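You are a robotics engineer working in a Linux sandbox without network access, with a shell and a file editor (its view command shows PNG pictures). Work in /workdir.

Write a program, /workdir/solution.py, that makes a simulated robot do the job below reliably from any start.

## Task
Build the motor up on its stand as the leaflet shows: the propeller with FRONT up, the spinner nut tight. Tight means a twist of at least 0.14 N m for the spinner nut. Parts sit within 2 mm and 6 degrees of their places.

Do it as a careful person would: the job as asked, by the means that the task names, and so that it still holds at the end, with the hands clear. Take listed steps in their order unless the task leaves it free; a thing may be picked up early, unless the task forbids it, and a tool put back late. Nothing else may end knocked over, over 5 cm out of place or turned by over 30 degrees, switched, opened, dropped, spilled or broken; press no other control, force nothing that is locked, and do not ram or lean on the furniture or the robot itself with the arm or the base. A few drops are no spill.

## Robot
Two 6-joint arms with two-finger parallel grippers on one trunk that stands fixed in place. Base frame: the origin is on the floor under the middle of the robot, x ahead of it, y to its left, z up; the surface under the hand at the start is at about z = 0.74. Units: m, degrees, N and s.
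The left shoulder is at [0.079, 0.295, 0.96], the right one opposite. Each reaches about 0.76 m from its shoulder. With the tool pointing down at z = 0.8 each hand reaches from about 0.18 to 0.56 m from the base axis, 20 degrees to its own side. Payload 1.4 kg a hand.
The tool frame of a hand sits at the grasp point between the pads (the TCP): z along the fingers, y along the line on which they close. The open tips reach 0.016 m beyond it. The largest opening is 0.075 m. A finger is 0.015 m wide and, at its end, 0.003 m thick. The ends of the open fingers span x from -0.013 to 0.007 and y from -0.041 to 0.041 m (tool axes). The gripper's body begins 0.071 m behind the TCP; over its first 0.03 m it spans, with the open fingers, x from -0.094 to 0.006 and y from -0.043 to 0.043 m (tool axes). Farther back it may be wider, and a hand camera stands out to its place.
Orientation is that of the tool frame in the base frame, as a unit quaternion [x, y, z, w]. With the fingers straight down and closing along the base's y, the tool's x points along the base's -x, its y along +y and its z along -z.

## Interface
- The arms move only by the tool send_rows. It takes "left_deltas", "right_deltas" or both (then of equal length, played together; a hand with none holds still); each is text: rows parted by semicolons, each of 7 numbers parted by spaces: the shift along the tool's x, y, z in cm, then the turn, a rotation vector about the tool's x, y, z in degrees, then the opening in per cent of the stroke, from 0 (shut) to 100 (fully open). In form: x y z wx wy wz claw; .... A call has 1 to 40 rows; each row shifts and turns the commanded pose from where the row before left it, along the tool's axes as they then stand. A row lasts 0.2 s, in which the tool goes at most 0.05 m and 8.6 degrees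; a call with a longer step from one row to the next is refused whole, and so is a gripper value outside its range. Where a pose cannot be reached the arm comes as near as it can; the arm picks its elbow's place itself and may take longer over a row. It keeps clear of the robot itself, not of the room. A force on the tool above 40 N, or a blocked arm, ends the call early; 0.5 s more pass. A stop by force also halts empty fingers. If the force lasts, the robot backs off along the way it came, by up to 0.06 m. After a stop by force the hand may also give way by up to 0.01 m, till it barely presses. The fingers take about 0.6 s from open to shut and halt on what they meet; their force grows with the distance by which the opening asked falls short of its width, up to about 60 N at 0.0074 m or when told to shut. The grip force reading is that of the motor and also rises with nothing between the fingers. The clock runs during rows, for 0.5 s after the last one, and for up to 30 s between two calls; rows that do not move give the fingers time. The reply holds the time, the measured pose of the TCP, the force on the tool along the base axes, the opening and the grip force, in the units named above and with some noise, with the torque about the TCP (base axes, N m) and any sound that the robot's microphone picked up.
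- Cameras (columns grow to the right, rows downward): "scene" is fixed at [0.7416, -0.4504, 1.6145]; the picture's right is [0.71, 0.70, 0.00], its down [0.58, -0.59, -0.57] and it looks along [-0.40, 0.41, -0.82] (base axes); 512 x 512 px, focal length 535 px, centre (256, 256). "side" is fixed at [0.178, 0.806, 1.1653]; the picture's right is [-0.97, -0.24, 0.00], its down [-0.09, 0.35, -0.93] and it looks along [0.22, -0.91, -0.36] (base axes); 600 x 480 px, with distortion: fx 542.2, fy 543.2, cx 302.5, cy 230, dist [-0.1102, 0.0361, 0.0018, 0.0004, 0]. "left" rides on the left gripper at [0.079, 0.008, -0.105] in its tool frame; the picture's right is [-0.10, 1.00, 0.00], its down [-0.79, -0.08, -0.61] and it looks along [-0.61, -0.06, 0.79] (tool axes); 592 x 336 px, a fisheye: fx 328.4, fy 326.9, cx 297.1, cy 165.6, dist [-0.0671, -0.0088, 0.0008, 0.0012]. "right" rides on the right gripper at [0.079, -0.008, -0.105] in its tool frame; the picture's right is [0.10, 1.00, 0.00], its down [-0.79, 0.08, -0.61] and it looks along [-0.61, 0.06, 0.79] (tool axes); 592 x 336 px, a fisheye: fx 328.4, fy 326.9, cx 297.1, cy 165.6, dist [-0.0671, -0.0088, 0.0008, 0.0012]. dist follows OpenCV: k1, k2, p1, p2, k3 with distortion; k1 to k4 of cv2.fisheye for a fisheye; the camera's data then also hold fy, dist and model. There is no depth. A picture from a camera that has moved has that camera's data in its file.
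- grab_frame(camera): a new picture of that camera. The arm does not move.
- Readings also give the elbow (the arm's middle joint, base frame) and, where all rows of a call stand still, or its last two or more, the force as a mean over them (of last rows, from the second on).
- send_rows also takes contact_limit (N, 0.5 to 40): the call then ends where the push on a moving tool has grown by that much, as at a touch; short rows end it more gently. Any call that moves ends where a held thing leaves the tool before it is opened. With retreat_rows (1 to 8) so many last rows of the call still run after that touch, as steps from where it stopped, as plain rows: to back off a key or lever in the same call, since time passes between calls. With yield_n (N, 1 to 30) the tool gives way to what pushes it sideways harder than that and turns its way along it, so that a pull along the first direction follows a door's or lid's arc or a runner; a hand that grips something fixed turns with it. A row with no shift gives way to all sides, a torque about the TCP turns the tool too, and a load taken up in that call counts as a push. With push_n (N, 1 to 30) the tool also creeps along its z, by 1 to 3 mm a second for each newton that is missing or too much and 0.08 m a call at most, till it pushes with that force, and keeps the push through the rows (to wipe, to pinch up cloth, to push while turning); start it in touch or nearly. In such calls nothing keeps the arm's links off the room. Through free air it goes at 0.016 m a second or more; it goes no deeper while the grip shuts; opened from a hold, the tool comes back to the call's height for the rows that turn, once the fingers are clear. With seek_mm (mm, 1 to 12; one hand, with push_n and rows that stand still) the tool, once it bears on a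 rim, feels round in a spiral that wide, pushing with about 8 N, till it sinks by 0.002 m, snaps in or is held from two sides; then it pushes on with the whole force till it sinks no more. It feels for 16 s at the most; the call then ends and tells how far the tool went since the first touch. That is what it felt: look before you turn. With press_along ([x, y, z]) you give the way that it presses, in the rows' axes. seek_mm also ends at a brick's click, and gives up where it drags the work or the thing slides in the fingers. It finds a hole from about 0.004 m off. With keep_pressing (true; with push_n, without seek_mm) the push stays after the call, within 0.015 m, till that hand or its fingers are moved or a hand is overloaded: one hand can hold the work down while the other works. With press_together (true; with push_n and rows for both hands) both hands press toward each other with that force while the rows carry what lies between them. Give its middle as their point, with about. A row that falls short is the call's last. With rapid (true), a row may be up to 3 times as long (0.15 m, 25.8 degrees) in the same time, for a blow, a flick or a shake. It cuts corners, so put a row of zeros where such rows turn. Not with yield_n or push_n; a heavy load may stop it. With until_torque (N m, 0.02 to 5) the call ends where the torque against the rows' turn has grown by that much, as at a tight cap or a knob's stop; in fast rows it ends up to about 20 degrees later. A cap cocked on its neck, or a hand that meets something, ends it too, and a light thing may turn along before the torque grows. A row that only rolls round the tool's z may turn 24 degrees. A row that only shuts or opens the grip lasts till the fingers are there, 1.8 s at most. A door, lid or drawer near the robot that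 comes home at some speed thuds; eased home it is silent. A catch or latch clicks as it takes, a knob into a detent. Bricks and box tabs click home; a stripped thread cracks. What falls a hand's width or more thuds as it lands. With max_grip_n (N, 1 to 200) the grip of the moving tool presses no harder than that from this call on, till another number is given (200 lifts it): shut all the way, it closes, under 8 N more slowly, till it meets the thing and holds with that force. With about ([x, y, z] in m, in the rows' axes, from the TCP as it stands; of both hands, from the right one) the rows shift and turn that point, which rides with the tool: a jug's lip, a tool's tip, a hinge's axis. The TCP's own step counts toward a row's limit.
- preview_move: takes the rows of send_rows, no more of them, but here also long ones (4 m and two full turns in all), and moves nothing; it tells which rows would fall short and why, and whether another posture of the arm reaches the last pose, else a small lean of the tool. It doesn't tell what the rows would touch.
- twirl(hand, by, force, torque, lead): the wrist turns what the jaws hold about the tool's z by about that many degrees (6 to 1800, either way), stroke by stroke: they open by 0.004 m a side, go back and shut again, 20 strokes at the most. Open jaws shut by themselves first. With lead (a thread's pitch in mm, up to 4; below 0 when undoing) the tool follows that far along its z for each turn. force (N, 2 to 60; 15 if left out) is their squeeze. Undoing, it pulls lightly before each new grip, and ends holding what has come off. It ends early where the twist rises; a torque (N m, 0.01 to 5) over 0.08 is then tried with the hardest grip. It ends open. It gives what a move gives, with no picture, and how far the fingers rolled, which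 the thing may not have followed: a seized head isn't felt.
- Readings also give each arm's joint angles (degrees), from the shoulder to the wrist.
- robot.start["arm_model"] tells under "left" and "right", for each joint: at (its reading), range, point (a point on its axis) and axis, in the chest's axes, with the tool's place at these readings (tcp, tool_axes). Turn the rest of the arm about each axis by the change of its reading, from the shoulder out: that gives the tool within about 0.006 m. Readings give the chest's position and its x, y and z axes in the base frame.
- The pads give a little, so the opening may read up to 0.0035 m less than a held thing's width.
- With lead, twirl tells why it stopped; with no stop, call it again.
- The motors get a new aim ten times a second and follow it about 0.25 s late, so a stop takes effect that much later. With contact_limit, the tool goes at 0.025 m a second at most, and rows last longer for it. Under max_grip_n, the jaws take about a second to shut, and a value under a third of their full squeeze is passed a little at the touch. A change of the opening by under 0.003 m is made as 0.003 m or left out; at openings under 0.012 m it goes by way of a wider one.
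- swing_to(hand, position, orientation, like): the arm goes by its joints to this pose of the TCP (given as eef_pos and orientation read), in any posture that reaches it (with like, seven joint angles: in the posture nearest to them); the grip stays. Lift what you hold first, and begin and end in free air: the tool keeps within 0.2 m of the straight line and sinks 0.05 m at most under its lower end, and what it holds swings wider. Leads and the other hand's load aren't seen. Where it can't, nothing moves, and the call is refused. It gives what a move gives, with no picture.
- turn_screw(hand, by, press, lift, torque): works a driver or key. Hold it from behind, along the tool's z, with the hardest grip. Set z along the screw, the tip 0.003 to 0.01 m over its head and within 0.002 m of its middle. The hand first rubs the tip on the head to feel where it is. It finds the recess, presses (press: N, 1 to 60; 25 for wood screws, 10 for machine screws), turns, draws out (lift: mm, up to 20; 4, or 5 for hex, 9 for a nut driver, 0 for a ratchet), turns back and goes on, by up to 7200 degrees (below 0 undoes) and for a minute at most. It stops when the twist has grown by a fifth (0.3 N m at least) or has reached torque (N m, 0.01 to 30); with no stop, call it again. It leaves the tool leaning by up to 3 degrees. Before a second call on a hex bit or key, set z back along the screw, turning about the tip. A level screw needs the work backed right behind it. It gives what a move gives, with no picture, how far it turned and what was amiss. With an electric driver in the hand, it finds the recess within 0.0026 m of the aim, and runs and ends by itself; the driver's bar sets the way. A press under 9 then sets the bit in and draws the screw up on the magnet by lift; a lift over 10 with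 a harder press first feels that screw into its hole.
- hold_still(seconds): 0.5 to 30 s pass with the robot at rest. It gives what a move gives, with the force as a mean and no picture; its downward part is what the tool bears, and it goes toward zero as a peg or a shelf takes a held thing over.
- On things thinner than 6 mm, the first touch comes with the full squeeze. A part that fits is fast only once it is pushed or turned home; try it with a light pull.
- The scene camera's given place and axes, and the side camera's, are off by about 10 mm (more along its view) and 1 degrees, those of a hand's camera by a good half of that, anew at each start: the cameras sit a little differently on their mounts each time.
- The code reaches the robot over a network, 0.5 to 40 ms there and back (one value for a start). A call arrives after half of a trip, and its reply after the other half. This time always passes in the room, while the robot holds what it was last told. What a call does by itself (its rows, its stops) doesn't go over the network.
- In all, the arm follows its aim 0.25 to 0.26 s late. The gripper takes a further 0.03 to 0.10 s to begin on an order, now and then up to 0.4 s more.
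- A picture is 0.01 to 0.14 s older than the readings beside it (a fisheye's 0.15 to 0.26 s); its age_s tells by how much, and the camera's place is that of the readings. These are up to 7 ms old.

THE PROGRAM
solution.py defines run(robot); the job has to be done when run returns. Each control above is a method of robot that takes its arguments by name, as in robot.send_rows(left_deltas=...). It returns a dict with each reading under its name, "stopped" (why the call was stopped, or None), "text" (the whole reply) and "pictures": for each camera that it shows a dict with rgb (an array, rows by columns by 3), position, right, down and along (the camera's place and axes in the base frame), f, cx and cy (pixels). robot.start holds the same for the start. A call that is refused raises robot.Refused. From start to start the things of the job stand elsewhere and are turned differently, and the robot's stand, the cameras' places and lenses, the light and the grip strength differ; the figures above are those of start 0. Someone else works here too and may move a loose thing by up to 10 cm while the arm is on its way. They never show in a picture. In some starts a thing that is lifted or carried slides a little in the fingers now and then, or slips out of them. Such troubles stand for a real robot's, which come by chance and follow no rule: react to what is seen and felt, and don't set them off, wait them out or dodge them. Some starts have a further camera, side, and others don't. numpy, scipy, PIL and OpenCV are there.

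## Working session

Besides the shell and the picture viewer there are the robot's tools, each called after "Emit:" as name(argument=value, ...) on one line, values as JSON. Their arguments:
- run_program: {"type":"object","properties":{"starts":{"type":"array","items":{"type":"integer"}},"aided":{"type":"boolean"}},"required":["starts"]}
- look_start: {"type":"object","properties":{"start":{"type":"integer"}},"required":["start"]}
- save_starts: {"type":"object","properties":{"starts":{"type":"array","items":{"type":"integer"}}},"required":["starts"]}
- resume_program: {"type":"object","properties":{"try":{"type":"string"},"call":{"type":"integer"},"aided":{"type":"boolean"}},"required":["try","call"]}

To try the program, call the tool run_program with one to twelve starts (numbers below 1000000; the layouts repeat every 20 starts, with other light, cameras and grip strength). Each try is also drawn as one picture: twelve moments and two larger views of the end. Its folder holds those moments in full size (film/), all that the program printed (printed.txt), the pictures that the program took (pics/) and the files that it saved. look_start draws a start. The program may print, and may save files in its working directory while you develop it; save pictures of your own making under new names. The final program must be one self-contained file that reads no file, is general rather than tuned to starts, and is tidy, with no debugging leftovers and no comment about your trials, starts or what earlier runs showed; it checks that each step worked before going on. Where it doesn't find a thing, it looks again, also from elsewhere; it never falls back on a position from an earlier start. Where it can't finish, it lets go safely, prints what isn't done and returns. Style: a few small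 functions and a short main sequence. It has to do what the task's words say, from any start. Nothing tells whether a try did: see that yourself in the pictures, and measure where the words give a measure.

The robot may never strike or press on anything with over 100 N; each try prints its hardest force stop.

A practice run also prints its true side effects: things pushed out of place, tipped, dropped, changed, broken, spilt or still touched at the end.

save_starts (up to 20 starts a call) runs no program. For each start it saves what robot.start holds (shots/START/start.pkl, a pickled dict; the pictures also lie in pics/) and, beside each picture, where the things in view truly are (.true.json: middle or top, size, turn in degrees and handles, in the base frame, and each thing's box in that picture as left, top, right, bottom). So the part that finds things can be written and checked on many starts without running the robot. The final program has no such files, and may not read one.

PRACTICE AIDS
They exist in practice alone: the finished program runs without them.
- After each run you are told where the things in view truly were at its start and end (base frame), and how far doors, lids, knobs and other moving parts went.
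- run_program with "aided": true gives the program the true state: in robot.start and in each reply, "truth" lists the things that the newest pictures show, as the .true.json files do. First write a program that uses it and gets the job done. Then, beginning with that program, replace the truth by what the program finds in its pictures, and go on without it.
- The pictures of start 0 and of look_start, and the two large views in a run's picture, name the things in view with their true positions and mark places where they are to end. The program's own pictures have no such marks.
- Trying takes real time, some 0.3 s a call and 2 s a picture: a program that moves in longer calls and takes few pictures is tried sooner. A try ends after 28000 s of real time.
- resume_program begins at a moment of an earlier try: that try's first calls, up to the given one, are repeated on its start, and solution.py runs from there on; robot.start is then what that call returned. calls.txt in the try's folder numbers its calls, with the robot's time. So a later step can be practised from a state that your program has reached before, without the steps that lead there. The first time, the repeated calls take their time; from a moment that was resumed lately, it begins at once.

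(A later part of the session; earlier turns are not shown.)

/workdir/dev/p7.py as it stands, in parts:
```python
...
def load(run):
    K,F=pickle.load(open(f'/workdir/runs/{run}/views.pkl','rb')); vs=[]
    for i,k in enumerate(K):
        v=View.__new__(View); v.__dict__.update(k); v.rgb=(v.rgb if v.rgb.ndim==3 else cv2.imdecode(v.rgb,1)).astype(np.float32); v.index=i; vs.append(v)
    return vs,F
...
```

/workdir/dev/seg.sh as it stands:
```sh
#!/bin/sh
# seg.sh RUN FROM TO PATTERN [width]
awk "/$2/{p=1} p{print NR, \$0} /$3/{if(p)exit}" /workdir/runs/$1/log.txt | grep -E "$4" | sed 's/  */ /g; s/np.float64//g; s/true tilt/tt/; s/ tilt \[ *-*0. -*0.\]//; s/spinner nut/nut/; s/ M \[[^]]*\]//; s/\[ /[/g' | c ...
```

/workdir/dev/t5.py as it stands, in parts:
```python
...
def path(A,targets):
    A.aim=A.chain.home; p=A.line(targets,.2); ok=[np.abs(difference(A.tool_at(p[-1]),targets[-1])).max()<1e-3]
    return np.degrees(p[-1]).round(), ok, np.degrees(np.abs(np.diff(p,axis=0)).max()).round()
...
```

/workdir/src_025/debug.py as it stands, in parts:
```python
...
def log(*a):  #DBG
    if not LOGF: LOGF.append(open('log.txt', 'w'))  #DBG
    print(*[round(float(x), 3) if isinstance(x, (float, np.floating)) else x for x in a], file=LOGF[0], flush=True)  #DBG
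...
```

```bash
cd /workdir; for s in 60 74 92; do echo "== $s"; grep -E "TWIST|TROUBLE|YAWS" runs/026_start$s/log.txt | awk '/TWIST/{printf "%s/%s%s ", $2,$3,($6=="None"?"":"*"); next} {print "\n" substr($0,1,120)}' | sed 's/0\././g'; done
```

```text
== 60

YAWS [112. 102.  92.  82.  72.  62.  52.  42.  32.]
.05/-.01 .08/.01 .05/.0 .05/.02 .07/-.05 .05/-.02 .1/.0 .06/.0 .1/-.02 .08/.0 .09/-.04 .09/.0 .04/-.07 .07/.01 .1/.01 .09/.07 .08/.02 .07/.07 .05/-.03 .08/-.03 .1/.02 .06/.04 .03/-.02 .1/.03 .08/.11 .1/.0 .21/-.07 .23/-.09 .34/-.11 .01/.01* .03/.03* .1/.0* -.01/.03* .2/-.15 .19/-.16 .22/-.13 .23/-.15 .01/.09* .23/-.09 .19/-.12 .28/-.13 .2/-.14 .04/-.03* .09/.02* -.01/.06* .18/-.1 .18/-.15 .27/-.17 .09/.04* -.01/.02* .23/-.16 .24/-.08 .25/-.18 -.01/.01* .01/.04* .25/-.11 .21/-.12 .22/-.09 .24/-.1 .21/-.17 
TROUBLE it does not get tight None

YAWS [112. 102.  92.  82.  72.  62.  52.  42.  32.]
.23/-.11 .28/-.13 .22/-.04 .27/-.08 .28/-.12 .23/-.12 .21/-.03 .16/-.08 .22/-.1 .27/-.07 -.01/.07* .25/-.09 .25/-.13 .26/-.09 .03/.01* .2/-.1 .26/-.14 .19/-.12 .23/-.13 .23/-.09 -.01/.06* .19/-.08 .22/-.13 .28/-.1 .01/.01* .22/-.08 .23/-.11 .21/-.12 .22/-.11 .24/-.11 -.03/.06* .22/-.1 .21/-.14 .24/-.11 .18/-.04 .25/-.07 .21/-.09 .03/.02* .27/-.16 .21/-.1 .23/-.16 .25/-.13 .03/.06* .01/.04* .19/-.08 .22/-.09 .27/-.12 .22/-.1 .13/-.03* -.01/.0* .0/.05* .02/.04* .12/.01 .02/.0* .02/.09* -.04/.04* .06/.01* .01/-.01* .3/-.16 .27/-.12 
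TROUBLE it does not get tight None

YAWS [112. 102.  92.  82.  72.  62.  52.  42.  32.]
.26/-.08 .2/-.07 .29/-.1 .21/-.13 .04/.03* .25/-.1 .23/-.12 .01/.04* .03/.06* .29/-.1 .06/.05* .09/.06* .26/-.12 .26/-.1 .26/-.18 .25/-.12 .0/.02* .27/-.13 .15/-.08 .02/.04* .25/-.16 .24/-.14 .18/-.05 .17/-.09 .0/.05* .24/-.09 .23/-.07 .22/-.06 .26/-.14 .15/.0 .25/-.1 .02/-.01* -.01/-.02* .23/-.09 .29/-.14 .18/-.05 .26/-.09 .23/-.13 .28/-.16 .31/-.18 == 74

YAWS [122. 112. 102.  92.  82.  72.  62.  52.  42.]
.04/.12 .12/.06 .06/.06 .04/.07 .08/.08 .07/.07 .1/.05 .1/.08 .05/.07 .05/.05 .07/.08 .04/.09 .07/.03 .07/.04 .07/.07 .07/.05 .09/.0 .05/.05 .09/.02 .07/.08 .07/.08 .06/.05 .13/.05 .09/-.02 .09/-.02 .08/.07 .27/-.06 .29/-.09 .27/-.08 .27/-.08 .26/-.09 .24/-.09 .21/-.07 .2/-.02 .21/-.02 .21/-.04 .34/-.13 .04/.08* .24/-.06 .25/-.09 .26/-.07 .26/-.08 .29/-.15 -.03/.07* .0/.01* -.01/.01* -.01/.02* .05/.09* .04/.07* .01/.06* -.03/.04* .02/.06* .0/.07* .03/.0* .02/.04* .0/.05* .01/.04* -.03/.08* -.01/.09* -.03/.05* 
TROUBLE it does not get tight None

YAWS [122. 112. 102.  92.  82.  72.  62.  52.  42.]
-.01/.08* .21/-.06 -.02/.08* .02/.05* .0/-.01* .02/.08* -.03/-.01* .0/.04* .02/.06* .02/.02* .01/.04* -.02/.07* .0/.1* .0/.03* .01/.07* .03/.03* .02/.06* -.04/.05* -.02/.02* .02/.02* .0/.05* -.02/.07* -.02/.03* .07/.03* .06/.02* .0/.02* .0/.04* -.02/.02* .04/.03* -.06/.06* -.04/.08* .09/.06* -.02/.08* 
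TROUBLE the fingers missed it None

YAWS [122. 112. 102.  92.  82.  72.  62.  52.  42.]
.0/.08* .04/.05* -.03/.01* -.03/.06* .03/.02* 
TROUBLE stopped in row 1 (right hand): the held thing left the tool; the commanded pose is now the measured one None

TROUBLE the spinner nut is not tight
== 92

YAWS [112. 102.  92.  82.  72.  62.  52.  42.  32.]
.11/-.04 .07/-.02 .11/-.04 .1/.0 .09/-.02 .08/-.01 .11/-.03 .1/.04 .11/-.03 .1/-.06 .05/-.03 .1/-.05 .09/.07 .05/.02 .06/.02 .09/.0 .09/-.01 .13/.0 .03/-.01 .08/.02 .11/-.04 .09/-.02 .06/-.03 .09/-.04 .09/-.03 .06/.03 .23/-.08 .29/-.14 .29/-.08 .26/-.1 .03/.03* .21/-.15 .3/-.16 .19/-.14 .24/-.07 .24/-.1 .24/-.12 .25/-.06 .21/-.15 .0/.02* .25/-.08 .26/-.17 .25/-.12 -.02/.06* -.02/.05* .05/.01* -.03/.1* .04/.04* -.01/.06* .0/.03* -.01/.03* .01/.05* .17/-.07 .25/-.18 .22/-.11 .23/-.09 .03/.07* -.01/.04* .01/-.01* .19/-.12 
TROUBLE it does not get tight None

YAWS [112. 102.  92.  82.  72.  62.  52.  42.  32.]
.24/-.12 .3/-.14 .26/-.13 .28/-.16 .27/-.07 .29/-.13 .05/.0* -.05/.07* -.01/.03* .21/-.08 -.03/.03* .18/-.09 .22/-.09 .06/.01* .01/.03* .22/-.13 .21/-.15 .22/-.09 .04/.04* .21/-.05 .22/-.11 .21/-.09 .25/-.12 .21/-.11 .21/-.11 .2/-.09 .04/.04* .07/.02* -.04/.03* -.06/.01* .21/-.17 .08/.05* .04/-.03* -.01/.08* -.05/.02* .18/-.1 .0/.07* .18/-.1 .2/-.09 .25/-.1 .2/-.14 .21/-.08 .06/.05* .04/.0* .19/-.11 .18/-.1 -.02/.03* .26/-.16 .26/-.13 .02/.06* -.12/.03* .22/-.05 .19/-.07 .13/-.07 -.06/.03* .23/-.09 .2/-.12 .25/-.14 .22/-.09 .23/-.12 
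TROUBLE it does not get tight None

YAWS [112. 102.  92.  82.  72.  62.  52.  42.  32.]
-.01/.04* .21/-.17 .01/.04* .2/-.06 .2/-.09 -.01/.0* -.02/.03* -.01/.01* .01/.06* .19/-.08 -.02/.07* .11/-.01* -.02/.02* .02/.04* -.01/.02* -.06/.05* -.03/.07* .25/-.18 .08/.02* .0/.05* -.11/.05* .11/.06* -.02/-.01* -.02/.04* -.01/.04* .09/-.01* .01/.02* .24/-.08 .21/-.16 .22/-.08 .2/-.07 .21/-.12 .05/-.08* .01/.07* -.01/.05* .2/-.1 .22/-.09 .22/-.14 .08/.03* -.02/.01* .21/-.05 .15/-.07 .19/-.06 .25/-.12 .2/-.09 .25/-.11 .24/-.08 .24/-.08 .17/-.04 .32/-.2 .27/-.14 
```

```bash
cd /workdir; for r in runs/025_* runs/026_*; do echo -n "$(basename $r) "; grep -c TWIST $r/log.txt | tr '\n' ' '; grep -E "TWIST" $r/log.txt | tail -5 | awk '/TWIST/{printf "%s/%s%s ", $2,$3,($6=="None"?"":"*"); next}' | sed 's/0\././g'; echo; done
```

```text
025_start13 29 .07/.03 .09/.01 .21/-.09 .31/-.17 .32/-.12 
025_start15 32 -.12/.0 .28/-.22 .2/-.16 .3/-.24 .27/-.27 
025_start17 29 .06/.03 .04/.07 .24/-.15 .34/-.16 .32/-.19 
025_start18 30 .03/-.03 .16/-.13 .24/-.16 .26/-.22 .27/-.22 
025_start41 0 
025_start44 29 .07/.01 .09/-.01 .21/-.1 .34/-.3 .36/-.29 
025_start46 41 -.08/.0* .27/-.15 .26/-.07 .29/-.19 .33/-.14 
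025_start47 28 .07/.01 .06/.05 .05/.02 .29/-.13 .25/-.18 
025_start48 28 .01/-.05 .03/.02 .04/-.04 .23/-.18 .24/-.18 
025_start49 29 .07/-.02 .07/-.02 .23/-.12 .41/-.26 .33/-.2 
025_start51 38 .25/-.18 .22/-.12 .23/-.15 .26/-.2 .31/-.24 
025_start52 0 
026_start60 160 .18/-.05 .26/-.09 .23/-.13 .28/-.16 .31/-.18 
026_start61 28 .06/.03 .06/-.02 .1/.03 .28/-.14 .3/-.22 
026_start62 29 .1/-.03 .15/.02 .21/-.11 .28/-.16 .33/-.16 
026_start63 29 .07/.0 .07/.03 .19/-.07 .28/-.19 .3/-.21 
026_start65 0 
026_start70 32 .23/-.13 .23/-.24 .2/-.21 .25/-.2 .26/-.21 
026_start72 37 .23/-.13 .2/-.11 .22/-.16 .25/-.16 .28/-.16 
026_start74 98 .0/.08* .04/.05* -.03/.01* -.03/.06* .03/.02* 
026_start76 29 .08/-.04 .03/.01 .18/-.15 .29/-.3 .29/-.26 
026_start79 29 .1/.0 .09/-.02 .13/.03 .39/-.19 .32/-.14 
026_start81 30 .12/.01 .27/-.16 .0/.02* .33/-.16 .35/-.19 
026_start92 171 .24/-.08 .24/-.08 .17/-.04 .32/-.2 .27/-.14 
```

```bash
cd /workdir; grep -n -E "TWIST" runs/026_start60/log.txt | sed -n '26,34p' | cut -c1-220; n=$(grep -n TWIST runs/026_start60/log.txt | sed -n 26p | cut -d: -f1); sed -n "$((n-3)),$((n+32))p" runs/026_start60/log.txt | sed 's/  */ /g' | cut -c1-420
```

```text
666:TWIST 0.1 0.0 49.4 24.9 None
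671:TWIST 0.21 -0.07 49.4 24.9 None
676:TWIST 0.23 -0.09 49.4 24.7 None
681:TWIST 0.34 -0.11 49.4 24.9 None
687:TWIST 0.01 0.01 49.4 0.0 stopped in row 16 (right hand): the held thing left the tool; the commanded pose is now the measured one
697:TWIST 0.03 0.03 49.4 0.0 stopped in row 16 (right hand): the held thing left the tool; the commanded pose is now the measured one
703:TWIST 0.1 0.0 49.4 6.5 stopped in row 15 (right hand): the held thing left the tool; the commanded pose is now the measured one
709:TWIST -0.01 0.03 49.4 0.0 stopped in row 15 (right hand): the held thing left the tool; the commanded pose is now the measured one
714:TWIST 0.2 -0.15 49.2 24.7 None
 t 935.7 r 19 move at [364.88 -58.35 137.09] err [ 1.01 -0.21 0.22 -0.2 -0.07 -0.17] F [-5.78, -1.04, -0.61] M [-0.04, -0.01, -0.04] w 34.2 0.1 
 t 937.3 r 3 grip {'max_grip_n': 30} at [364.19 -58.95 137.19] err [ 0.32 -0.8 0.32 -0.21 0.23 -0.33] F [-2.75, -0.31, 0.17] M [-0.01, -0.06, -0.04] w 25.1 27.3 
 t 941.6 r 19 move {'until_torque': 0.15} at [353.23 -54.27 136.26] err [-0.22 0.49 1.4 0.38 0.08 0.43] F [-0.61, -2.37, -1.42] M [0.17, 0.05, 0.1] w 24.9 27.6 
TWIST 0.1 0.0 49.4 24.9 None
 t 942.8 r 3 grip at [354.13 -54.06 137.66] err [ 0.67 0.7 2.79 0.32 -0.07 0.33] F [-0.88, -1.8, -1.37] M [0.07, 0.01, 0.04] w 33.8 0.0 
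 t 947.2 r 19 move at [364.5 -59.76 136.81] err [ 0.63 -1.61 0.22 -0.1 0.17 -0.33] F [-4.92, -1.02, -0.71] M [-0.03, 0.01, -0.04] w 33.8 0.1 
 t 948.7 r 3 grip {'max_grip_n': 30} at [364.51 -59.66 136.6 ] err [ 0.64 -1.51 0.01 -0.09 0.14 -0.08] F [-3.61, -0.75, -0.23] M [-0.03, -0.13, 0.01] w 24.9 27.0 
 t 953.1 r 19 move {'until_torque': 0.15} at [352.72 -54.58 135.65] err [-0.73 0.18 1.06 -0.04 -0.05 1.39] F [-0.65, -2.04, -0.79] M [0.11, -0.03, 0.21] w 24.9 27.2 
TWIST 0.21 -0.07 49.4 24.9 None
 t 954.5 r 3 grip at [353.03 -54.66 136.32] err [-0.42 0.1 1.73 -0.13 -0.09 0.69] F [-0.89, -2.14, -0.82] M [-0.01, 0.0, 0.08] w 33.8 0.0 
 t 958.8 r 19 move at [364.88 -58.85 136.57] err [ 1.01 -0.7 0.17 -0.41 -0.05 -0.17] F [-4.97, -0.73, -0.41] M [-0.02, -0.06, -0.01] w 33.8 0.1 
 t 960.4 r 3 grip {'max_grip_n': 30} at [364.38 -58.45 137.29] err [ 0.51 -0.31 0.89 -0.16 0.07 -0.19] F [-2.46, -0.07, -0.01] M [-0.08, -0.05, -0.01] w 24.9 26.0 
 t 964.8 r 19 move {'until_torque': 0.15} at [355.42 -52.39 136.74] err [ 1.97 2.37 2.34 0.15 -0.97 0.86] F [0.94, -1.75, -1.56] M [0.08, 0.01, 0.23] w 24.7 25.4 
TWIST 0.23 -0.09 49.4 24.7 None
 t 965.9 r 3 grip at [353.64 -53.58 135.6 ] err [ 0.18 1.18 1.2 -0.11 -0.33 0.73] F [-0.7, -1.68, -1.86] M [0.01, -0.06, 0.12] w 33.6 0.1 
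 t 970.3 r 19 move at [364.88 -59.16 136.5 ] err [ 1.01 -1.02 0.1 -0.13 -0.21 -0.2 ] F [-3.6, -0.35, -0.32] M [-0.07, -0.01, -0.04] w 33.6 0.1 
 t 971.8 r 3 grip {'max_grip_n': 30} at [364.3 -59.75 136.29] err [ 0.42 -1.61 -0.11 -0.27 0.06 -0.24] F [-3.25, -0.3, 0.04] M [-0.03, -0.11, 0.02] w 25.1 27.3 
 t 976.2 r 19 move {'until_torque': 0.15} at [356.02 -51.83 135.69] err [ 2.56 2.93 1.29 0.3 -0.93 1.66] F [2.2, -1.2, -2.4] M [0.05, 0.06, 0.34] w 24.9 27.1 
TWIST 0.34 -0.11 49.4 24.9 None
 t 977.6 r 3 grip at [355.25 -52.89 135.64] err [ 1.79 1.87 1.24 0.21 -0.41 0.51] F [0.71, -0.75, -1.48] M [0.03, -0.01, 0.08] w 33.8 0.0 
 t 981.9 r 19 move at [364.49 -59.16 136.4 ] err [ 0.62 -1.02 -0. -0.11 -0.06 -0.13] F [-5.25, -0.65, -0.36] M [-0.06, -0.03, -0.01] w 33.8 0.0 
 t 983.5 r 3 grip {'max_grip_n': 30} at [363.99 -59.35 136.49] err [ 0.12 -1.21 0.09 -0.15 0.04 -0.13] F [-3.14, -0.43, -0.08] M [-0.03, -0.08, 0.0] w 24.9 26.7 
 t 988.1 r 19 move {'until_torque': 0.2} at [337.13 -68.91 125.65] err [-16.32 -14.15 -8.75 -2.63 3.69 6.59] F [0.9, 0.1, -0.6] M [-0.04, 0.09, 0.01] w 0.0 46.8 ['stopped in row 16 (right hand): the held thing left the tool; the commanded pose is now the measured one']
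STOPPED None stopped in row 16 (right hand): the held thing left the tool; the commanded pose is now the measured one
TWIST 0.01 0.01 49.4 0.0 stopped in row 16 (right hand): the held thing left the tool; the commanded pose is now the measured one
 t 989.5 r 3 grip at [342. -73.68 126.23] err [ 4.87 -4.77 0.59 -0.75 -0.93 -1.15] F [1.03, -1.22, 1.45] M [0.06, 0.07, 0.03] w 33.8 0.1 
 t 993.9 r 19 move at [366.36 -56.79 137.43] err [ 2.49 1.36 1.03 0.33 -0.69 0.03] F [-6.05, -0.84, -0.62] M [-0.05, -0.08, -0.04] w 34.0 0.0 
 grid right (591, np.float64(0.8)) miss [ 0.33 0.42 0.06 -0.14 0.02 0.14] sd [0.97 0.69 0.4 ]
 view 79
 t 997.1 r 11 wiggle at [365.58 -55.8 139.15] err [ 1.71 2.34 2.75 0.45 -0.75 0.04] F [-0.8, -0.2, 0.7] M [-0.04, 0.01, 0.01] w 34.0 0.1 
 t 999.9 r 11 wiggle at [364.84 -57.52 135.33] err [ 0.97 0.62 -1.07 0.14 -0.03 -0.09] F [2.11, 0.41, -0.38] M [-0.01, 0.04, 0.0] w 34.0 0.1 
 t 1001.0 r 3 grip {'max_grip_n': 30} at [363.95 -58.01 135.02] err [ 0.08 0.13 -1.38 0. 0.23 -0.09] F [1.11, 0.17, 0.19] M [-0.01, -0.01, 0.0] w 25.1 26.8 
 t 1004.9 r 19 move {'until_torque': 0.15} at [341.26 -66.27 125.65] err [-12.19 -11.51 -8.75 -2.24 2.94 8.7 ] F [1.9, -0.1, 1.7] M [0.03, 0.06, 0.03] w 0.0 45.7 ['stopped in row 16 (right hand): the held thing left the tool; the commanded pose is now the measured one']
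STOPPED None stopped in row 16 (right hand): the held thing left the tool; the commanded pose is now the measured one
TWIST 0.03 0.03 49.4 0.0 stopped in row 16 (right hand): the held thing left the tool; the commanded pose is now the measured one
 t 1006.3 r 3 grip at [344.08 -74.82 124.08] err [ 2.81 -8.55 -1.57 -1.64 -0.38 -1.29] F [0.76, -1.35, 1.66] M [-0.01, 0.0, -0.01] w 33.8 0.0 
```

```bash
cd /workdir; grep -l -i "crack" runs/*/log.txt runs/*/printed.txt 2>/dev/null; grep -h -o -i "sound[^]]*" runs/*/log.txt | sort | uniq -c | sort -rn | head; for r in $(ls -d runs/0*); do f=$r/log.txt; [ -f $f ] && n=$(grep -c TWIST $f) && [ $n -gt 0 ] && echo "$(basename $r) $n $(grep TWIST $f | awk '{print $2}' | sort -g | tail -2 | tr '\n' ' ') $(grep -o "turner.grip(0[^)]*)" $r/solution.py | head -2| tr '\n' ' ')"; done | head -30; grep -l "twirl" runs/*/solution.py | head
```

```text
022_start1 27 25 26  turner.grip(0.034) turner.grip(0, max_grip_n=30) 
022_start11 34 32 33  turner.grip(0.034) turner.grip(0, max_grip_n=30) 
022_start12 28 26 27  turner.grip(0.034) turner.grip(0, max_grip_n=30) 
022_start14 27 25 26  turner.grip(0.034) turner.grip(0, max_grip_n=30) 
022_start16 28 26 27  turner.grip(0.034) turner.grip(0, max_grip_n=30) 
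022_start19 28 26 27  turner.grip(0.034) turner.grip(0, max_grip_n=30) 
022_start2 28 26 27  turner.grip(0.034) turner.grip(0, max_grip_n=30) 
022_start3 28 26 27  turner.grip(0.034) turner.grip(0, max_grip_n=30) 
022_start7 30 28 29  turner.grip(0.034) turner.grip(0, max_grip_n=30) 
024_start50 32 0.24 0.25  turner.grip(0, max_grip_n=30) turner.grip(0.034) 
024_start56 30 0.27 0.32  turner.grip(0, max_grip_n=30) turner.grip(0.034) 
025_start13 29 0.31 0.32  turner.grip(0, max_grip_n=30) turner.grip(0.034) 
025_start15 32 0.28 0.3  turner.grip(0, max_grip_n=30) turner.grip(0.034) 
025_start17 29 0.32 0.34  turner.grip(0, max_grip_n=30) turner.grip(0.034) 
025_start18 30 0.26 0.27  turner.grip(0, max_grip_n=30) turner.grip(0.034) 
025_start44 29 0.34 0.36  turner.grip(0, max_grip_n=30) turner.grip(0.034) 
025_start46 41 0.32 0.33  turner.grip(0, max_grip_n=30) turner.grip(0.034) 
025_start47 28 0.25 0.29  turner.grip(0, max_grip_n=30) turner.grip(0.034) 
025_start48 28 0.23 0.24  turner.grip(0, max_grip_n=30) turner.grip(0.034) 
025_start49 29 0.33 0.41  turner.grip(0, max_grip_n=30) turner.grip(0.034) 
025_start51 38 0.26 0.31  turner.grip(0, max_grip_n=30) turner.grip(0.034) 
026_start60 160 0.31 0.34  turner.grip(0, max_grip_n=30) turner.grip(0.034) 
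026_start61 28 0.28 0.3  turner.grip(0, max_grip_n=30) turner.grip(0.034) 
026_start62 29 0.28 0.33  turner.grip(0, max_grip_n=30) turner.grip(0.034) 
026_start63 29 0.28 0.3  turner.grip(0, max_grip_n=30) turner.grip(0.034) 
026_start70 32 0.25 0.26  turner.grip(0, max_grip_n=30) turner.grip(0.034) 
026_start72 37 0.28 0.29  turner.grip(0, max_grip_n=30) turner.grip(0.034) 
026_start74 98 0.29 0.34  turner.grip(0, max_grip_n=30) turner.grip(0.034) 
026_start76 29 0.29 0.29  turner.grip(0, max_grip_n=30) turner.grip(0.034) 
026_start79 29 0.32 0.39  turner.grip(0, max_grip_n=30) turner.grip(0.034) 
```

```bash
cd /workdir; ls view | head -50; ls runs | head -40 | tr '\n' ' '
```

```text
a.png
b.png
left0.png
left1.png
right0.png
right1.png
scene0.png
scene1.png
side0.png
side1.png
002_start12 003_start0 004_start4 005_start4 005_start5 006_start4 007_start4 007_start5 008_start4 008_start5 009_start4 009_start5 010_start0 010_start4 011_start4 012_start4 013_start4 014_start4 015_start4 016_start4 017_start4 018_start0 018_start1 018_start10 018_start11 018_start2 018_start3 018_start4 018_start5 018_start6 018_start7 018_start8 018_start9 019_start0 019_start1 019_start11 020_start1 021_start1 022_start0 022_start1 
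```

```bash
cd /workdir; grep -n -E "until_torque|max_grip_n" runs/01[0-7]*/solution.py | sed 's/  */ /g' | cut -c1-190 | grep -v "def " | head -40; grep -h -i -E "heard|microphone|click|crack|strip" runs/0[01]*/printed.txt runs/0*/log.txt | cut -c1-200 | head
```

```text
runs/010_start0/solution.py:620: A.grip(0,max_grip_n=30)
runs/010_start4/solution.py:620: A.grip(0,max_grip_n=30)
runs/011_start4/solution.py:620: A.grip(0,max_grip_n=30)
runs/011_start4/solution.py:679: A.move(hand(p,P,b,TIP),hand(p,P,b+sweep,TIP)); A.settle(hand(p,P,b+sweep,TIP)); A.grip(0,max_grip_n=20)
runs/012_start4/solution.py:620: A.grip(0,max_grip_n=30)
runs/012_start4/solution.py:679: A.move(hand(p,P,b,TIP),hand(p,P,b+sweep,TIP)); A.settle(hand(p,P,b+sweep,TIP)); A.grip(0,max_grip_n=20)
runs/013_start4/solution.py:620: A.grip(0,max_grip_n=30)
runs/013_start4/solution.py:679: A.move(hand(p,P,b,TIP),hand(p,P,b+sweep,TIP)); A.settle(hand(p,P,b+sweep,TIP)); A.grip(0,max_grip_n=20)
runs/014_start4/solution.py:620: A.grip(0,max_grip_n=30)
runs/014_start4/solution.py:687: A.move(*arc(p,P,b,a)); A.grip(0,max_grip_n=grip)
runs/014_start4/solution.py:700: R.settle(hand(axis-Y*.02+UP*.074,72,88,TIP)); R.look(); R.settle(hand(axis+UP*.074,72,88,TIP)); R.grip(0,max_grip_n=25); R.look(); print(*state())
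runs/015_start4/solution.py:620: A.grip(0,max_grip_n=30)
runs/015_start4/solution.py:687: A.move(*arc(p,P,b,a)); A.grip(0,max_grip_n=grip)
runs/015_start4/solution.py:700: R.settle(hand(axis-Y*.02+UP*.074,72,88,TIP)); R.look(); R.settle(hand(axis+UP*.074,72,88,TIP)); R.grip(0,max_grip_n=25); R.look(); print(*state())
runs/016_start4/solution.py:620: A.grip(0,max_grip_n=30)
runs/016_start4/solution.py:687: A.move(*arc(p,P,b,a)); A.grip(0,max_grip_n=grip)
runs/016_start4/solution.py:697: L.grip(0,max_grip_n=40); L.grip(0)
runs/017_start4/solution.py:620: A.grip(0,max_grip_n=30)
runs/017_start4/solution.py:687: A.move(*arc(p,P,b,a)); A.grip(0,max_grip_n=grip)
runs/017_start4/solution.py:698: L.grip(0,max_grip_n=40); L.grip(0)
  t 594.2 l 3 grip  at [361.31 -50.69 147.81] err [ 0.79  0.17  1.76 -0.13 -0.26  0.07] F [-1.71, 2.28, -0.92] M [-0.03, -0.02, 0.03] w 40.8 0.0 ['heard: thud']
  t 682.1 r 3 grip  at [348.47 -53.49 143.78] err [ 0.1   0.1   0.2   0.04 -0.02 -0.1 ] F [-1.4, -1.4, -0.89] M [0.01, -0.01, -0.01] w 40.5 0.1 ['heard: thud']
  t 552.6 l 3 grip  at [364.76 100.57 146.9 ] err [ 1.3  -1.13  0.48 -0.29 -0.35  0.08] F [-1.7, 1.25, -0.94] M [0.0, 0.03, -0.03] w 40.6 0.1 ['heard: thud']
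  t 634.8 l 12 move  at [380.33  82.63 170.85] err [  4.72  -9.02 -13.57  -0.82   0.72  -0.73] F [3.47, -2.52, -0.81] M [-0.15, -0.23, 0.02] w 0.0 44.3 ['heard: thud']
  t 733.9 l 3 grip  at [365.38 100.08 146.62] err [ 0.8  -1.31  0.35 -0.16 -0.03 -0.07] F [0.85, -0.07, -0.03] M [-0.01, 0.01, -0.01] w 41.0 0.1 ['heard: thud']
  t 481.1 l 3 grip  at [359.62 -50.22 146.76] err [-0.08 -0.4   0.96  0.06 -0.22  0.25] F [-1.26, 1.69, -1.27] M [0.04, 0.02, -0.05] w 40.6 0.1 ['heard: thud']
  t 553.5 l 3 grip  at [356.1   -3.04 145.02] err [ 0.62 -0.91  0.7  -0.18 -0.27 -0.03] F [-0.74, 0.88, -0.6] M [0.0, -0.02, 0.0] w 40.7 0.1 ['heard: thud']
  t 469.5 l 6 move  at [356.67 -49.88 180.2 ] err [ 1.09  0.1   2.74 -0.25 -0.32  0.19] F [-2.15, 2.78, -2.6] M [-0.03, -0.01, -0.06] w 40.7 0.0 ['heard: thud']
  t 593.9 l 20 move  at [499.5  157.27 184.67] err [ 44.21 202.09  -0.78   0.15   0.    23.37] F [0.1, -0.2, 0.5] M [-0.01, 0.04, -0.02] w 0.0 39.7 ['heard: thud', 'stopped in row 10 (left hand): the 
```

```bash
cd /workdir; python3 - <<'E'
import sys; sys.path.insert(0,'dev')
from p7 import *
vs,F=load('026_start60')
ims=[cv2.resize(vs[i].rgb[::-1,::-1,::-1].astype(np.uint8),None,fx=1.5,fy=1.5,interpolation=cv2.INTER_CUBIC) for i in (17,18,74,75)]
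cv2.imwrite('view/a.png',np.vstack([np.hstack(ims[:2]),np.hstack(ims[2:])]))
E
```

```text
(no output)
```

View /workdir/view/a.png

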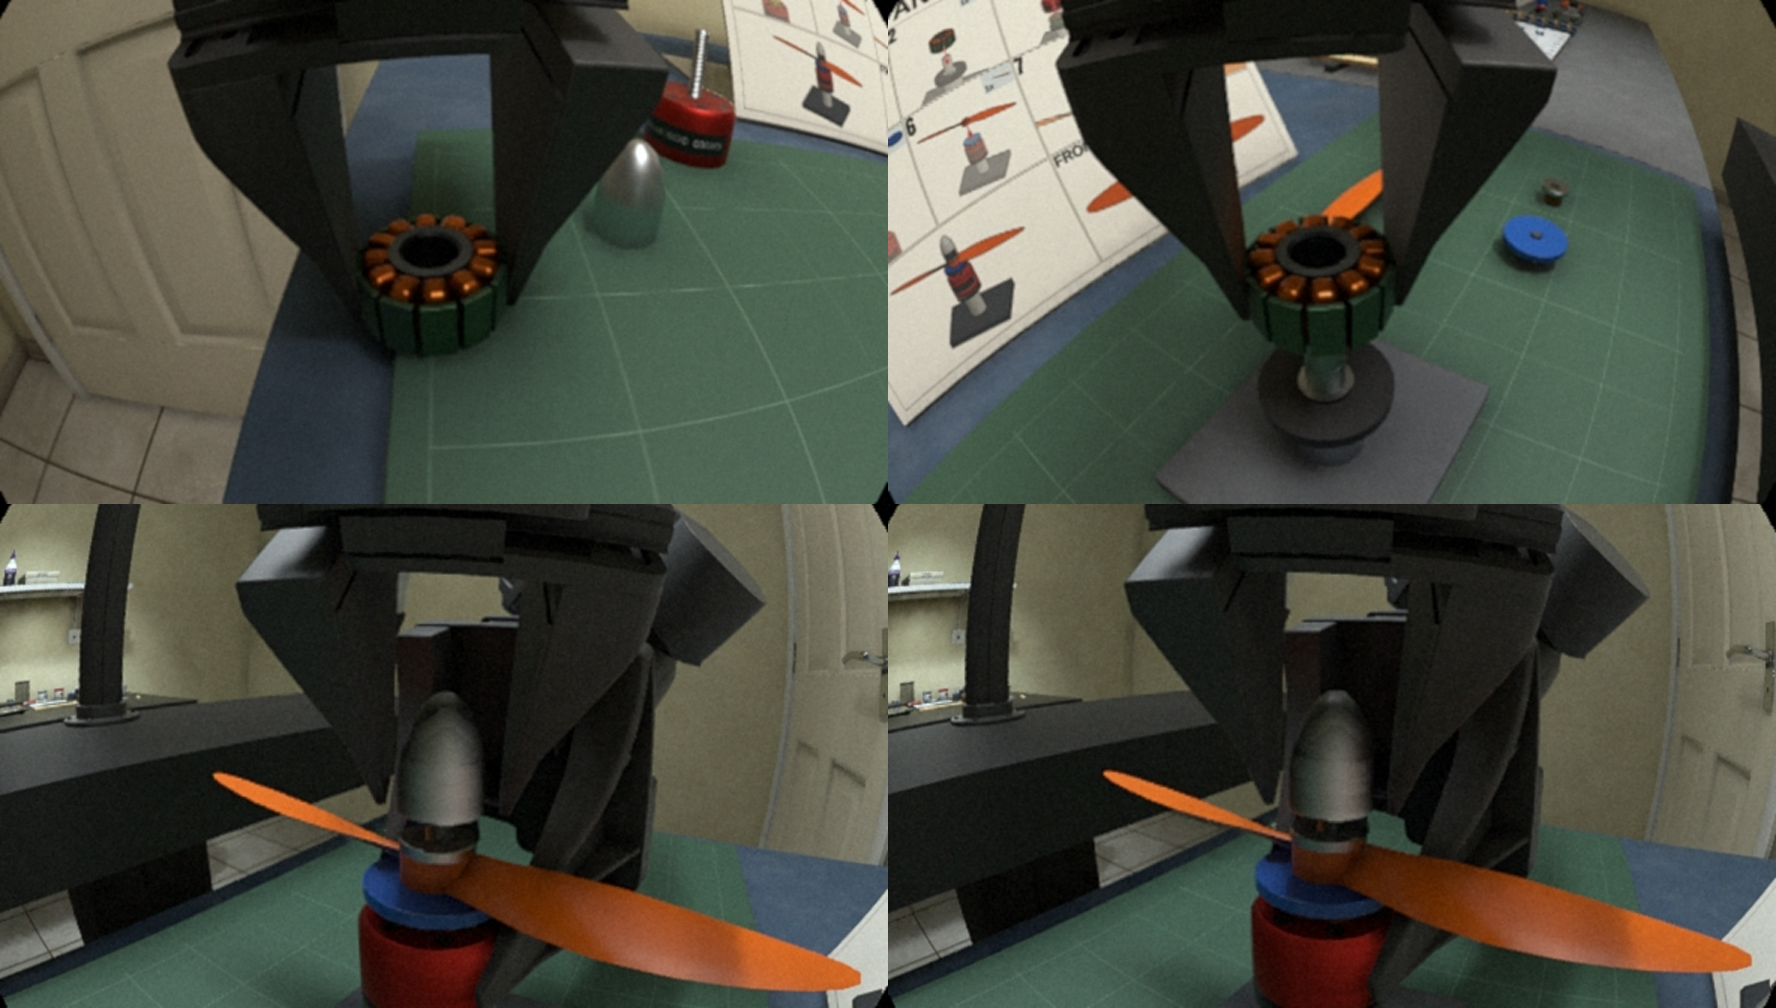

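```bash
cd /workdir; sed -n '680,720p' runs/017_start4/solution.py | cut -c1-260; cat runs/016_start4/printed.txt | cut -c1-200 | tail -32; echo; cat runs/017_start4/printed.txt | cut -c1-200 | tail -32
```

```text
    for q in A.line(targets,.2):
        T=A.chain.forward(q)[0]; step=difference(inverse(at)@T,np.eye(4)); at=T
        rows.append(' '.join(f'{v:.2f}' for v in (*step[:3]*100,*np.degrees(step[3:]),100*A.opening/STROKE)))
    return len(rows),A.robot.preview_move(**{A.side+'_deltas':';'.join(rows[:40])})['text'][:260]
def arc(p,P,a,b): return [hand(p,P,y,TIP) for y in np.linspace(a,b,5)]
def stroke(A,axis,P,a,b,grip=20):
    p=axis+UP*(tr(NUT)[2]+.005)
    A.move(*arc(p,P,b,a)); A.grip(0,max_grip_n=grip)
    A.move(*arc(p-UP*.003,P,a,b)); r=A.reply
    A.look(); log(*state(),r[A.side+'_ft_torque']); print(state()[0][1::5],state()[1][2],r[A.side+'_ft_torque'][2])
    A.grip(.038); return r[A.side+'_ft_torque'][2]

def run(robot):
    try:
        L,R=setup(robot); L.opening=.036; R.opening=0
        p=tr(NUT)+UP*.005; P=20
        print(apply(L.tool,TIP)*1e3,p*1e3)
        L.settle(hand(p,P,-120,TIP)); L.move(*arc(p,P,-120,-30)); L.look(); L.settle(hand(p,P,-30,TIP))
        L.grip(0,max_grip_n=40); L.grip(0)
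        for y in (-31,-32,-33,-34,-36,-38,-41,-44,-48,-52,-56,-60,-65,-70,-80,-90,-100,-95,-90,-85,-80,-75,-70):
            L.move(hand(p,P,y,TIP)); r=L.reply; L.look(); print(y,state()[0][1::5],r['left_ft_torque'][2],r['right_ft_torque'][2],round(np.degrees(difference(L.tool,L.tool_at(L.aim))[5]),1),np.degrees(L.aim+L.heading*FRICTION-L.joints))
            if r['left_ft_torque'][2]>1.5: break
    finally:
        dump()
True []
Traceback (most recent call last):
  File "solution.py", line 697, in run
    L.grip(0,max_grip_n=40); L.grip(0)
    ~~~~~~^^^^^^^^^^^^^^^^^
  File "solution.py", line 595, in grip
    self.send([self.aim + self.heading * FRICTION], **options)
    ~~~~~~~~~^^^^^^^^^^^^^^^^^^^^^^^^^^^^^^^^^^^^^^^^^^^^^^^^^
  File "solution.py", line 550, in send
    self.read(self.robot.send_rows(**{f'{self.side}_deltas': '; '.join(rows[first:first + 40])}, **options))
              ~~~~~~~~~~~~~~~~~~~~^^^^^^^^^^^^^^^^^^^^^^^^^^^^^^^^^^^^^^^^^^^^^^^^^^^^^^^^^^^^^^^^^^^^^^^^^
Refused: row 1 steps farther than a row can; nothing moved

True []
[359.57   3.37 116.48] [362.  -1. 122.]
-31 [27.0, 146.0] 0.14 -0.08 0.8 [-0.08 -0.3   0.41 -0.09 -0.75 -0.95]
-32 [27.0, 145.0] 0.21 -0.1 1.1 [-0.18 -0.72  0.29 -0.11 -0.58 -1.34]
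-33 [27.0, 145.0] 0.25 -0.16 1.6 [-0.22 -0.75  0.41 -0.19 -0.8  -1.85]
-34 [27.0, 143.0] 0.27 -0.14 1.6 [-0.11 -0.46 -0.13  0.34 -0.58 -1.79]
-36 [27.0, 141.0] 0.29 -0.13 1.6 [ 0.01 -0.53  0.01  0.19 -0.33 -1.78]
-38 [27.0, 140.0] 0.27 -0.13 1.6 [-0.04 -0.65  0.15  0.06 -0.4  -1.83]
-41 [27.0, 137.0] 0.3 -0.2 1.7 [-0.06 -0.56  0.01  0.23 -0.47 -1.89]
-44 [26.0, 136.0] 0.38 -0.24 2.4 [-0.07 -0.55 -0.06  0.35 -0.69 -2.54]
-48 [26.0, 136.0] 0.38 -0.26 2.3 [ 0.06 -0.21 -0.45  0.95 -0.46 -2.4 ]
-52 [26.0, 136.0] 0.29 -0.18 2.1 [-0.03  0.53 -1.1   1.36 -0.53 -2.34]
-56 [26.0, 135.0] 0.36 -0.3 2.3 [-0.03  0.7  -0.67  0.73 -0.55 -2.47]
-60 [25.0, 135.0] 0.4 -0.24 2.3 [ 0.02  0.65 -0.56  0.71 -0.35 -2.46]
-65 [24.0, 134.0] 0.51 -0.39 3.0 [-0.03  0.67 -0.67  1.05 -0.48 -3.25]
-70 [21.0, 131.0] 0.62 -0.45 3.6 [-0.05  0.78 -0.92  1.47 -0.72 -3.87]
-80 [9.0, 119.0] 0.3 -0.07 1.4 [-0.19  0.54 -0.44  0.87 -0.34 -1.74]
-90 [-1.0, 109.0] 0.28 -0.07 1.1 [-0.19  0.73 -0.76  1.12 -0.   -1.6 ]
Traceback (most recent call last):
  File "solution.py", line 700, in run
    L.move(hand(p,P,y,TIP)); r=L.reply; L.look(); print(y,state()[0][1::5],r['left_ft_torque'][2],r['right_ft_torque'][2],round(np.degrees(difference(L.tool,L.tool_at(L.aim))[5]),1),np.degrees(L.aim+L
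    ~~~~~~^^^^^^^^^^^^^^^^^
  File "solution.py", line 579, in move
    self.send(commands, **options)
    ~~~~~~~~~^^^^^^^^^^^^^^^^^^^^^
  File "solution.py", line 555, in send
    raise Trouble(self.reply['stopped'])
<run_path>.Trouble: stopped in row 4 (right hand): the held thing left the tool; the commanded pose is now the measured one
```

```bash
cd /workdir; grep -h TWIST runs/02[4-6]*/log.txt | grep -v "None$" | sed 's/^TWIST [^s]*//; s/[0-9]\+/N/g' | sort | uniq -c; grep -h TWIST runs/02[4-6]*/log.txt | grep -o "row [0-9]*" | sort -k2 -n | uniq -c | tr '\n' ';'; echo; grep -h -i "torque" runs/02*/log.txt | grep -i "stopped" | grep -v "held thing" | cut -c1-420 | head -3; python3 - <<'E'
import glob,numpy as np
F=[]
for f in sorted(glob.glob('runs/02[4-6]*/log.txt')):
    T=np.array([[float(x) for x in l.split()[1:3]] for l in open(f) if l.startswith('TWIST')])
    if len(T)<25: continue
    m=np.minimum(T[:,0],(T[:,0]-T[:,1])/2)
    g=[float(l.split(' w ')[1].split()[1]) for l in open(f) if "until_torque" in l][:20]
    full=[float(l.split(' w ')[1].split()[1]) for l in open(f) if "'max_grip_n': 50" in l]
    print(f[5:16],'idle',T[:22].mean(0).round(2),'max m',m[:22].max().round(2),'m',m[23:31].round(2),'grip',np.median(g).round(),np.max(full))
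E
```

```text
      1 stopped in row N (left hand): the torque grew by the amount asked; the commanded pose is now the measured one
    167 stopped in row N (right hand): the held thing left the tool; the commanded pose is now the measured one
      1 row 3;      4 row 4;     11 row 5;     14 row 6;      6 row 7;      2 row 8;      1 row 9;      3 row 10;     12 row 11;      9 row 12;      4 row 13;     10 row 14;     39 row 15;     43 row 16;      7 row 17;      1 row 18;      1 row 19;
  t 827.1 l 17 move {'until_torque': 0.15} at [457.38 108.83 142.61] err [-5.15  0.11  1.91  0.15  0.51 35.32] F [2.9, -0.6, 0.7] M [0.0, -0.07, -0.03] w 24.6 30.7 ['stopped in row 9 (left hand): the torque grew by the amount asked; the commanded pose is now the measured one']
STOPPED ['chest position: [0.0, -0.0001, 0.9599]', 'chest axes: [[1.0, 0.0, 0.0], [0.0, 1.0, 0.0], [0.0, 0.0, 1.0]]', 'stopped in row 9 (left hand): the torque grew by the amount asked; the commanded pose is now the measured one'] stopped in row 9 (left hand): the torque grew by the amount asked; the commanded pose is now the measured one
TWIST 7 -0.03 0.07 49.6 24.6 stopped in row 9 (left hand): the torque grew by the amount asked; the commanded pose is now the measured one
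024_start50 idle [ 0.06 -0.03] max m 0.07 m [0.02 0.01 0.05 0.16 0.2  0.2  0.18 0.22] grip 27.0 50.3
024_start56 idle [ 0.03 -0.01] max m 0.06 m [0.04 0.02 0.02 0.14 0.19 0.23 0.26] grip 26.0 50.7
025_start13 idle [ 0.08 -0.  ] max m 0.08 m [0.04 0.02 0.04 0.15 0.24 0.22] grip 27.0 48.0
025_start15 idle [ 0.06 -0.01] max m 0.05 m [ 0.02  0.02  0.07  0.2  -0.12  0.25  0.18  0.27] grip 30.0 52.4
025_start17 idle [0.07 0.01] max m 0.07 m [ 0.04  0.02 -0.02  0.2   0.25  0.26] grip 31.0 53.2
025_start18 idle [ 0.05 -0.01] max m 0.06 m [0.03 0.06 0.03 0.15 0.2  0.24 0.24] grip 28.0 50.5
025_start44 idle [0.08 0.01] max m 0.08 m [0.02 0.03 0.05 0.16 0.32 0.32] grip 31.0 52.5
025_start46 idle [0.08 0.  ] max m 0.07 m [ 0.03  0.06  0.02  0.16  0.25  0.04  0.01 -0.01] grip 27.0 47.9
025_start47 idle [ 0.09 -0.01] max m 0.08 m [0.03 0.   0.02 0.21 0.22] grip 29.0 51.6
025_start48 idle [ 0.03 -0.  ] max m 0.06 m [0.01 0.   0.04 0.2  0.21] grip 26.0 46.5
025_start49 idle [ 0.07 -0.01] max m 0.07 m [0.05 0.05 0.05 0.18 0.34 0.26] grip 31.0 53.6
025_start51 idle [0.04 0.  ] max m 0.06 m [0.02 0.02 0.04 0.04 0.05 0.02 0.   0.22] grip 30.0 52.5
026_start60 idle [0.07 0.  ] max m 0.06 m [ 0.04 -0.02  0.05  0.14  0.16  0.22  0.    0.  ] grip 27.0 48.1
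026_start61 idle [ 0.08 -0.  ] max m 0.08 m [0.02 0.04 0.04 0.21 0.26] grip 26.0 54.4
026_start62 idle [ 0.09 -0.02] max m 0.08 m [0.09 0.06 0.06 0.16 0.22 0.24] grip 26.0 50.1
026_start63 idle [ 0.08 -0.01] max m 0.07 m [0.03 0.04 0.02 0.13 0.24 0.26] grip 28.0 50.3
026_start70 idle [ 0.07 -0.02] max m 0.08 m [0.04 0.02 0.08 0.06 0.18 0.23 0.2  0.22] grip 27.0 50.6
026_start72 idle [ 0.08 -0.01] max m 0.08 m [ 0.01  0.06  0.06  0.18  0.18  0.16 -0.05 -0.04] grip 26.0 54.6
026_start74 idle [0.07 0.06] max m 0.04 m [0.06 0.06 0.   0.16 0.19 0.18 0.18 0.18] grip 26.0 55.2
026_start76 idle [ 0.04 -0.01] max m 0.07 m [0.02 0.06 0.01 0.16 0.29 0.28] grip 26.0 49.7
026_start79 idle [ 0.1  -0.01] max m 0.12 m [0.06 0.05 0.06 0.05 0.29 0.23] grip 27.0 50.3
026_start81 idle [0.08 0.  ] max m 0.08 m [ 0.02  0.05  0.06  0.22 -0.01  0.24  0.27] grip 26.0 54.3
026_start92 idle [ 0.09 -0.01] max m 0.08 m [0.06 0.06 0.02 0.16 0.22 0.18 0.18 0.  ] grip 26.0 54.3
```

```bash
cd /workdir; dev/seg.sh 026_start65 "FIT locate bell" "TROUBLE" "GRIP|PREVIEW|TROUBLE|FIT" 260 | head -30; for s in 022_start5 025_start4[0-9] 02[345]_start*5; do :; done; ls -d runs/*start5 runs/*start25 runs/*start45 2>/dev/null
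```

```text
150 FIT locate bell [22, 23] [248.5 -34.2 0. ] fit [0.79 0.91]
151 FIT leaning bell [22, 23] [248.7 -33.3 -0.7] tilt [-0. -1.] fit [0.79 0.9 ]
152 TROUBLE no hand can get at it None
runs/005_start5
runs/007_start5
runs/008_start5
runs/009_start5
runs/018_start5
runs/022_start5
```

View /workdir/runs/026_start65/film.png

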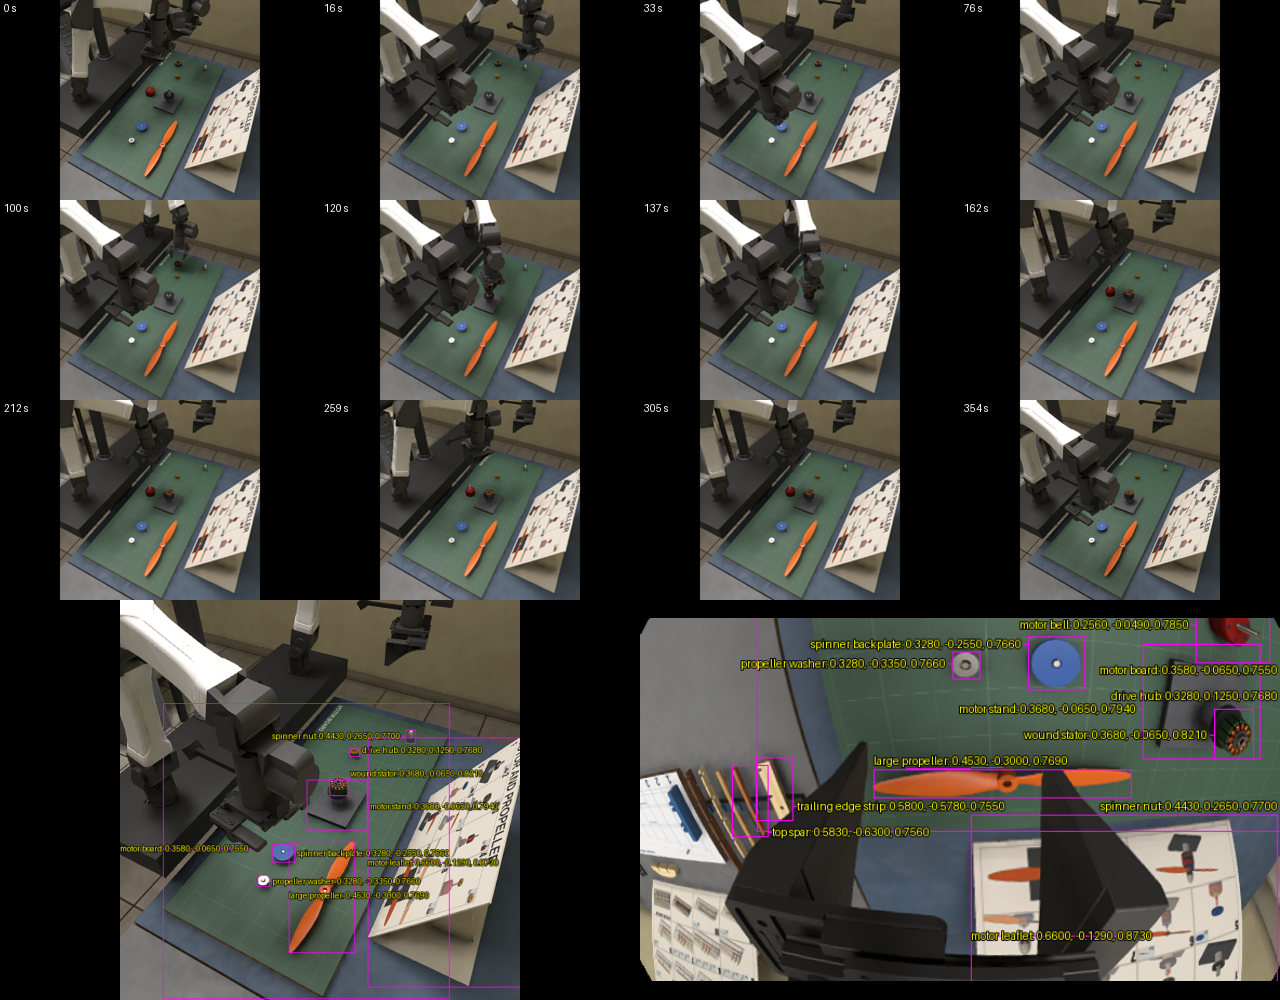

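```bash
cd /workdir; for r in 018_start5 022_start5; do echo == $r; dev/seg.sh $r "FIT locate bell" "GRIP drive" "GRIP|TROUBLE|FIT locate|held|reach" 330 | head -14; done; ls dev/*.py -t | head -8; head -c 1500 dev/p8.py
```

```text
== 018_start5
== 022_start5
107 FIT locate bell [20, 21] [248.3 -34.1 0. ] fit [0.8 0.72] ERR [0.3 -0.1 0. ] tt 0 yaw -73.0
109 GRIP bell right 15 82.595 52.595 room -0.012
120 held [4.41 -0.03 25.71] 49.4
160 FIT locate drive hub [28, 29] [320.1 140.2 12. ] fit [0.87 0.98] ERR [0.1 0.2 -0. ] tt 0 yaw -90.0
162 GRIP drive hub left 15 -49.105 -34.105 room 0.02
dev/p7.py
dev/lint.py
dev/p8.py
dev/p6.py
dev/p5.py
dev/p4.py
dev/p3.py
dev/p2.py
import sys; sys.path.insert(0,'/workdir/dev')
from p7 import *
def flat(views,point):
    points=np.dstack([*np.mgrid[-15:15:61j,-15:15:61j]*MM+point[:2,None,None],np.zeros((61,61))])
    a,b=(ndimage.gaussian_laplace(sample(v.rgb[...,0],v.project(points)),2).ravel() for v in views)
    return np.corrcoef(a,b)[0,1]
for run in sys.argv[1:]:
    vs,F=load(run); stand=[w for t,n,i,w,f in F if n=='stand'][0]; off=stand[:2,3]-vs[11].truth['motor stand']['centre'][:2]
    print(run,[(name[-3:],idx[0],'T' if np.abs(err(SH[name],w,vs[idx[-1]],off)[0]).max()<20 else 'F',round(float(flat([vs[i] for i in idx],SH[name].middle(w))),2)) for tag,name,idx,w,f in F if tag=='locate' and 'nut' in name])
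```

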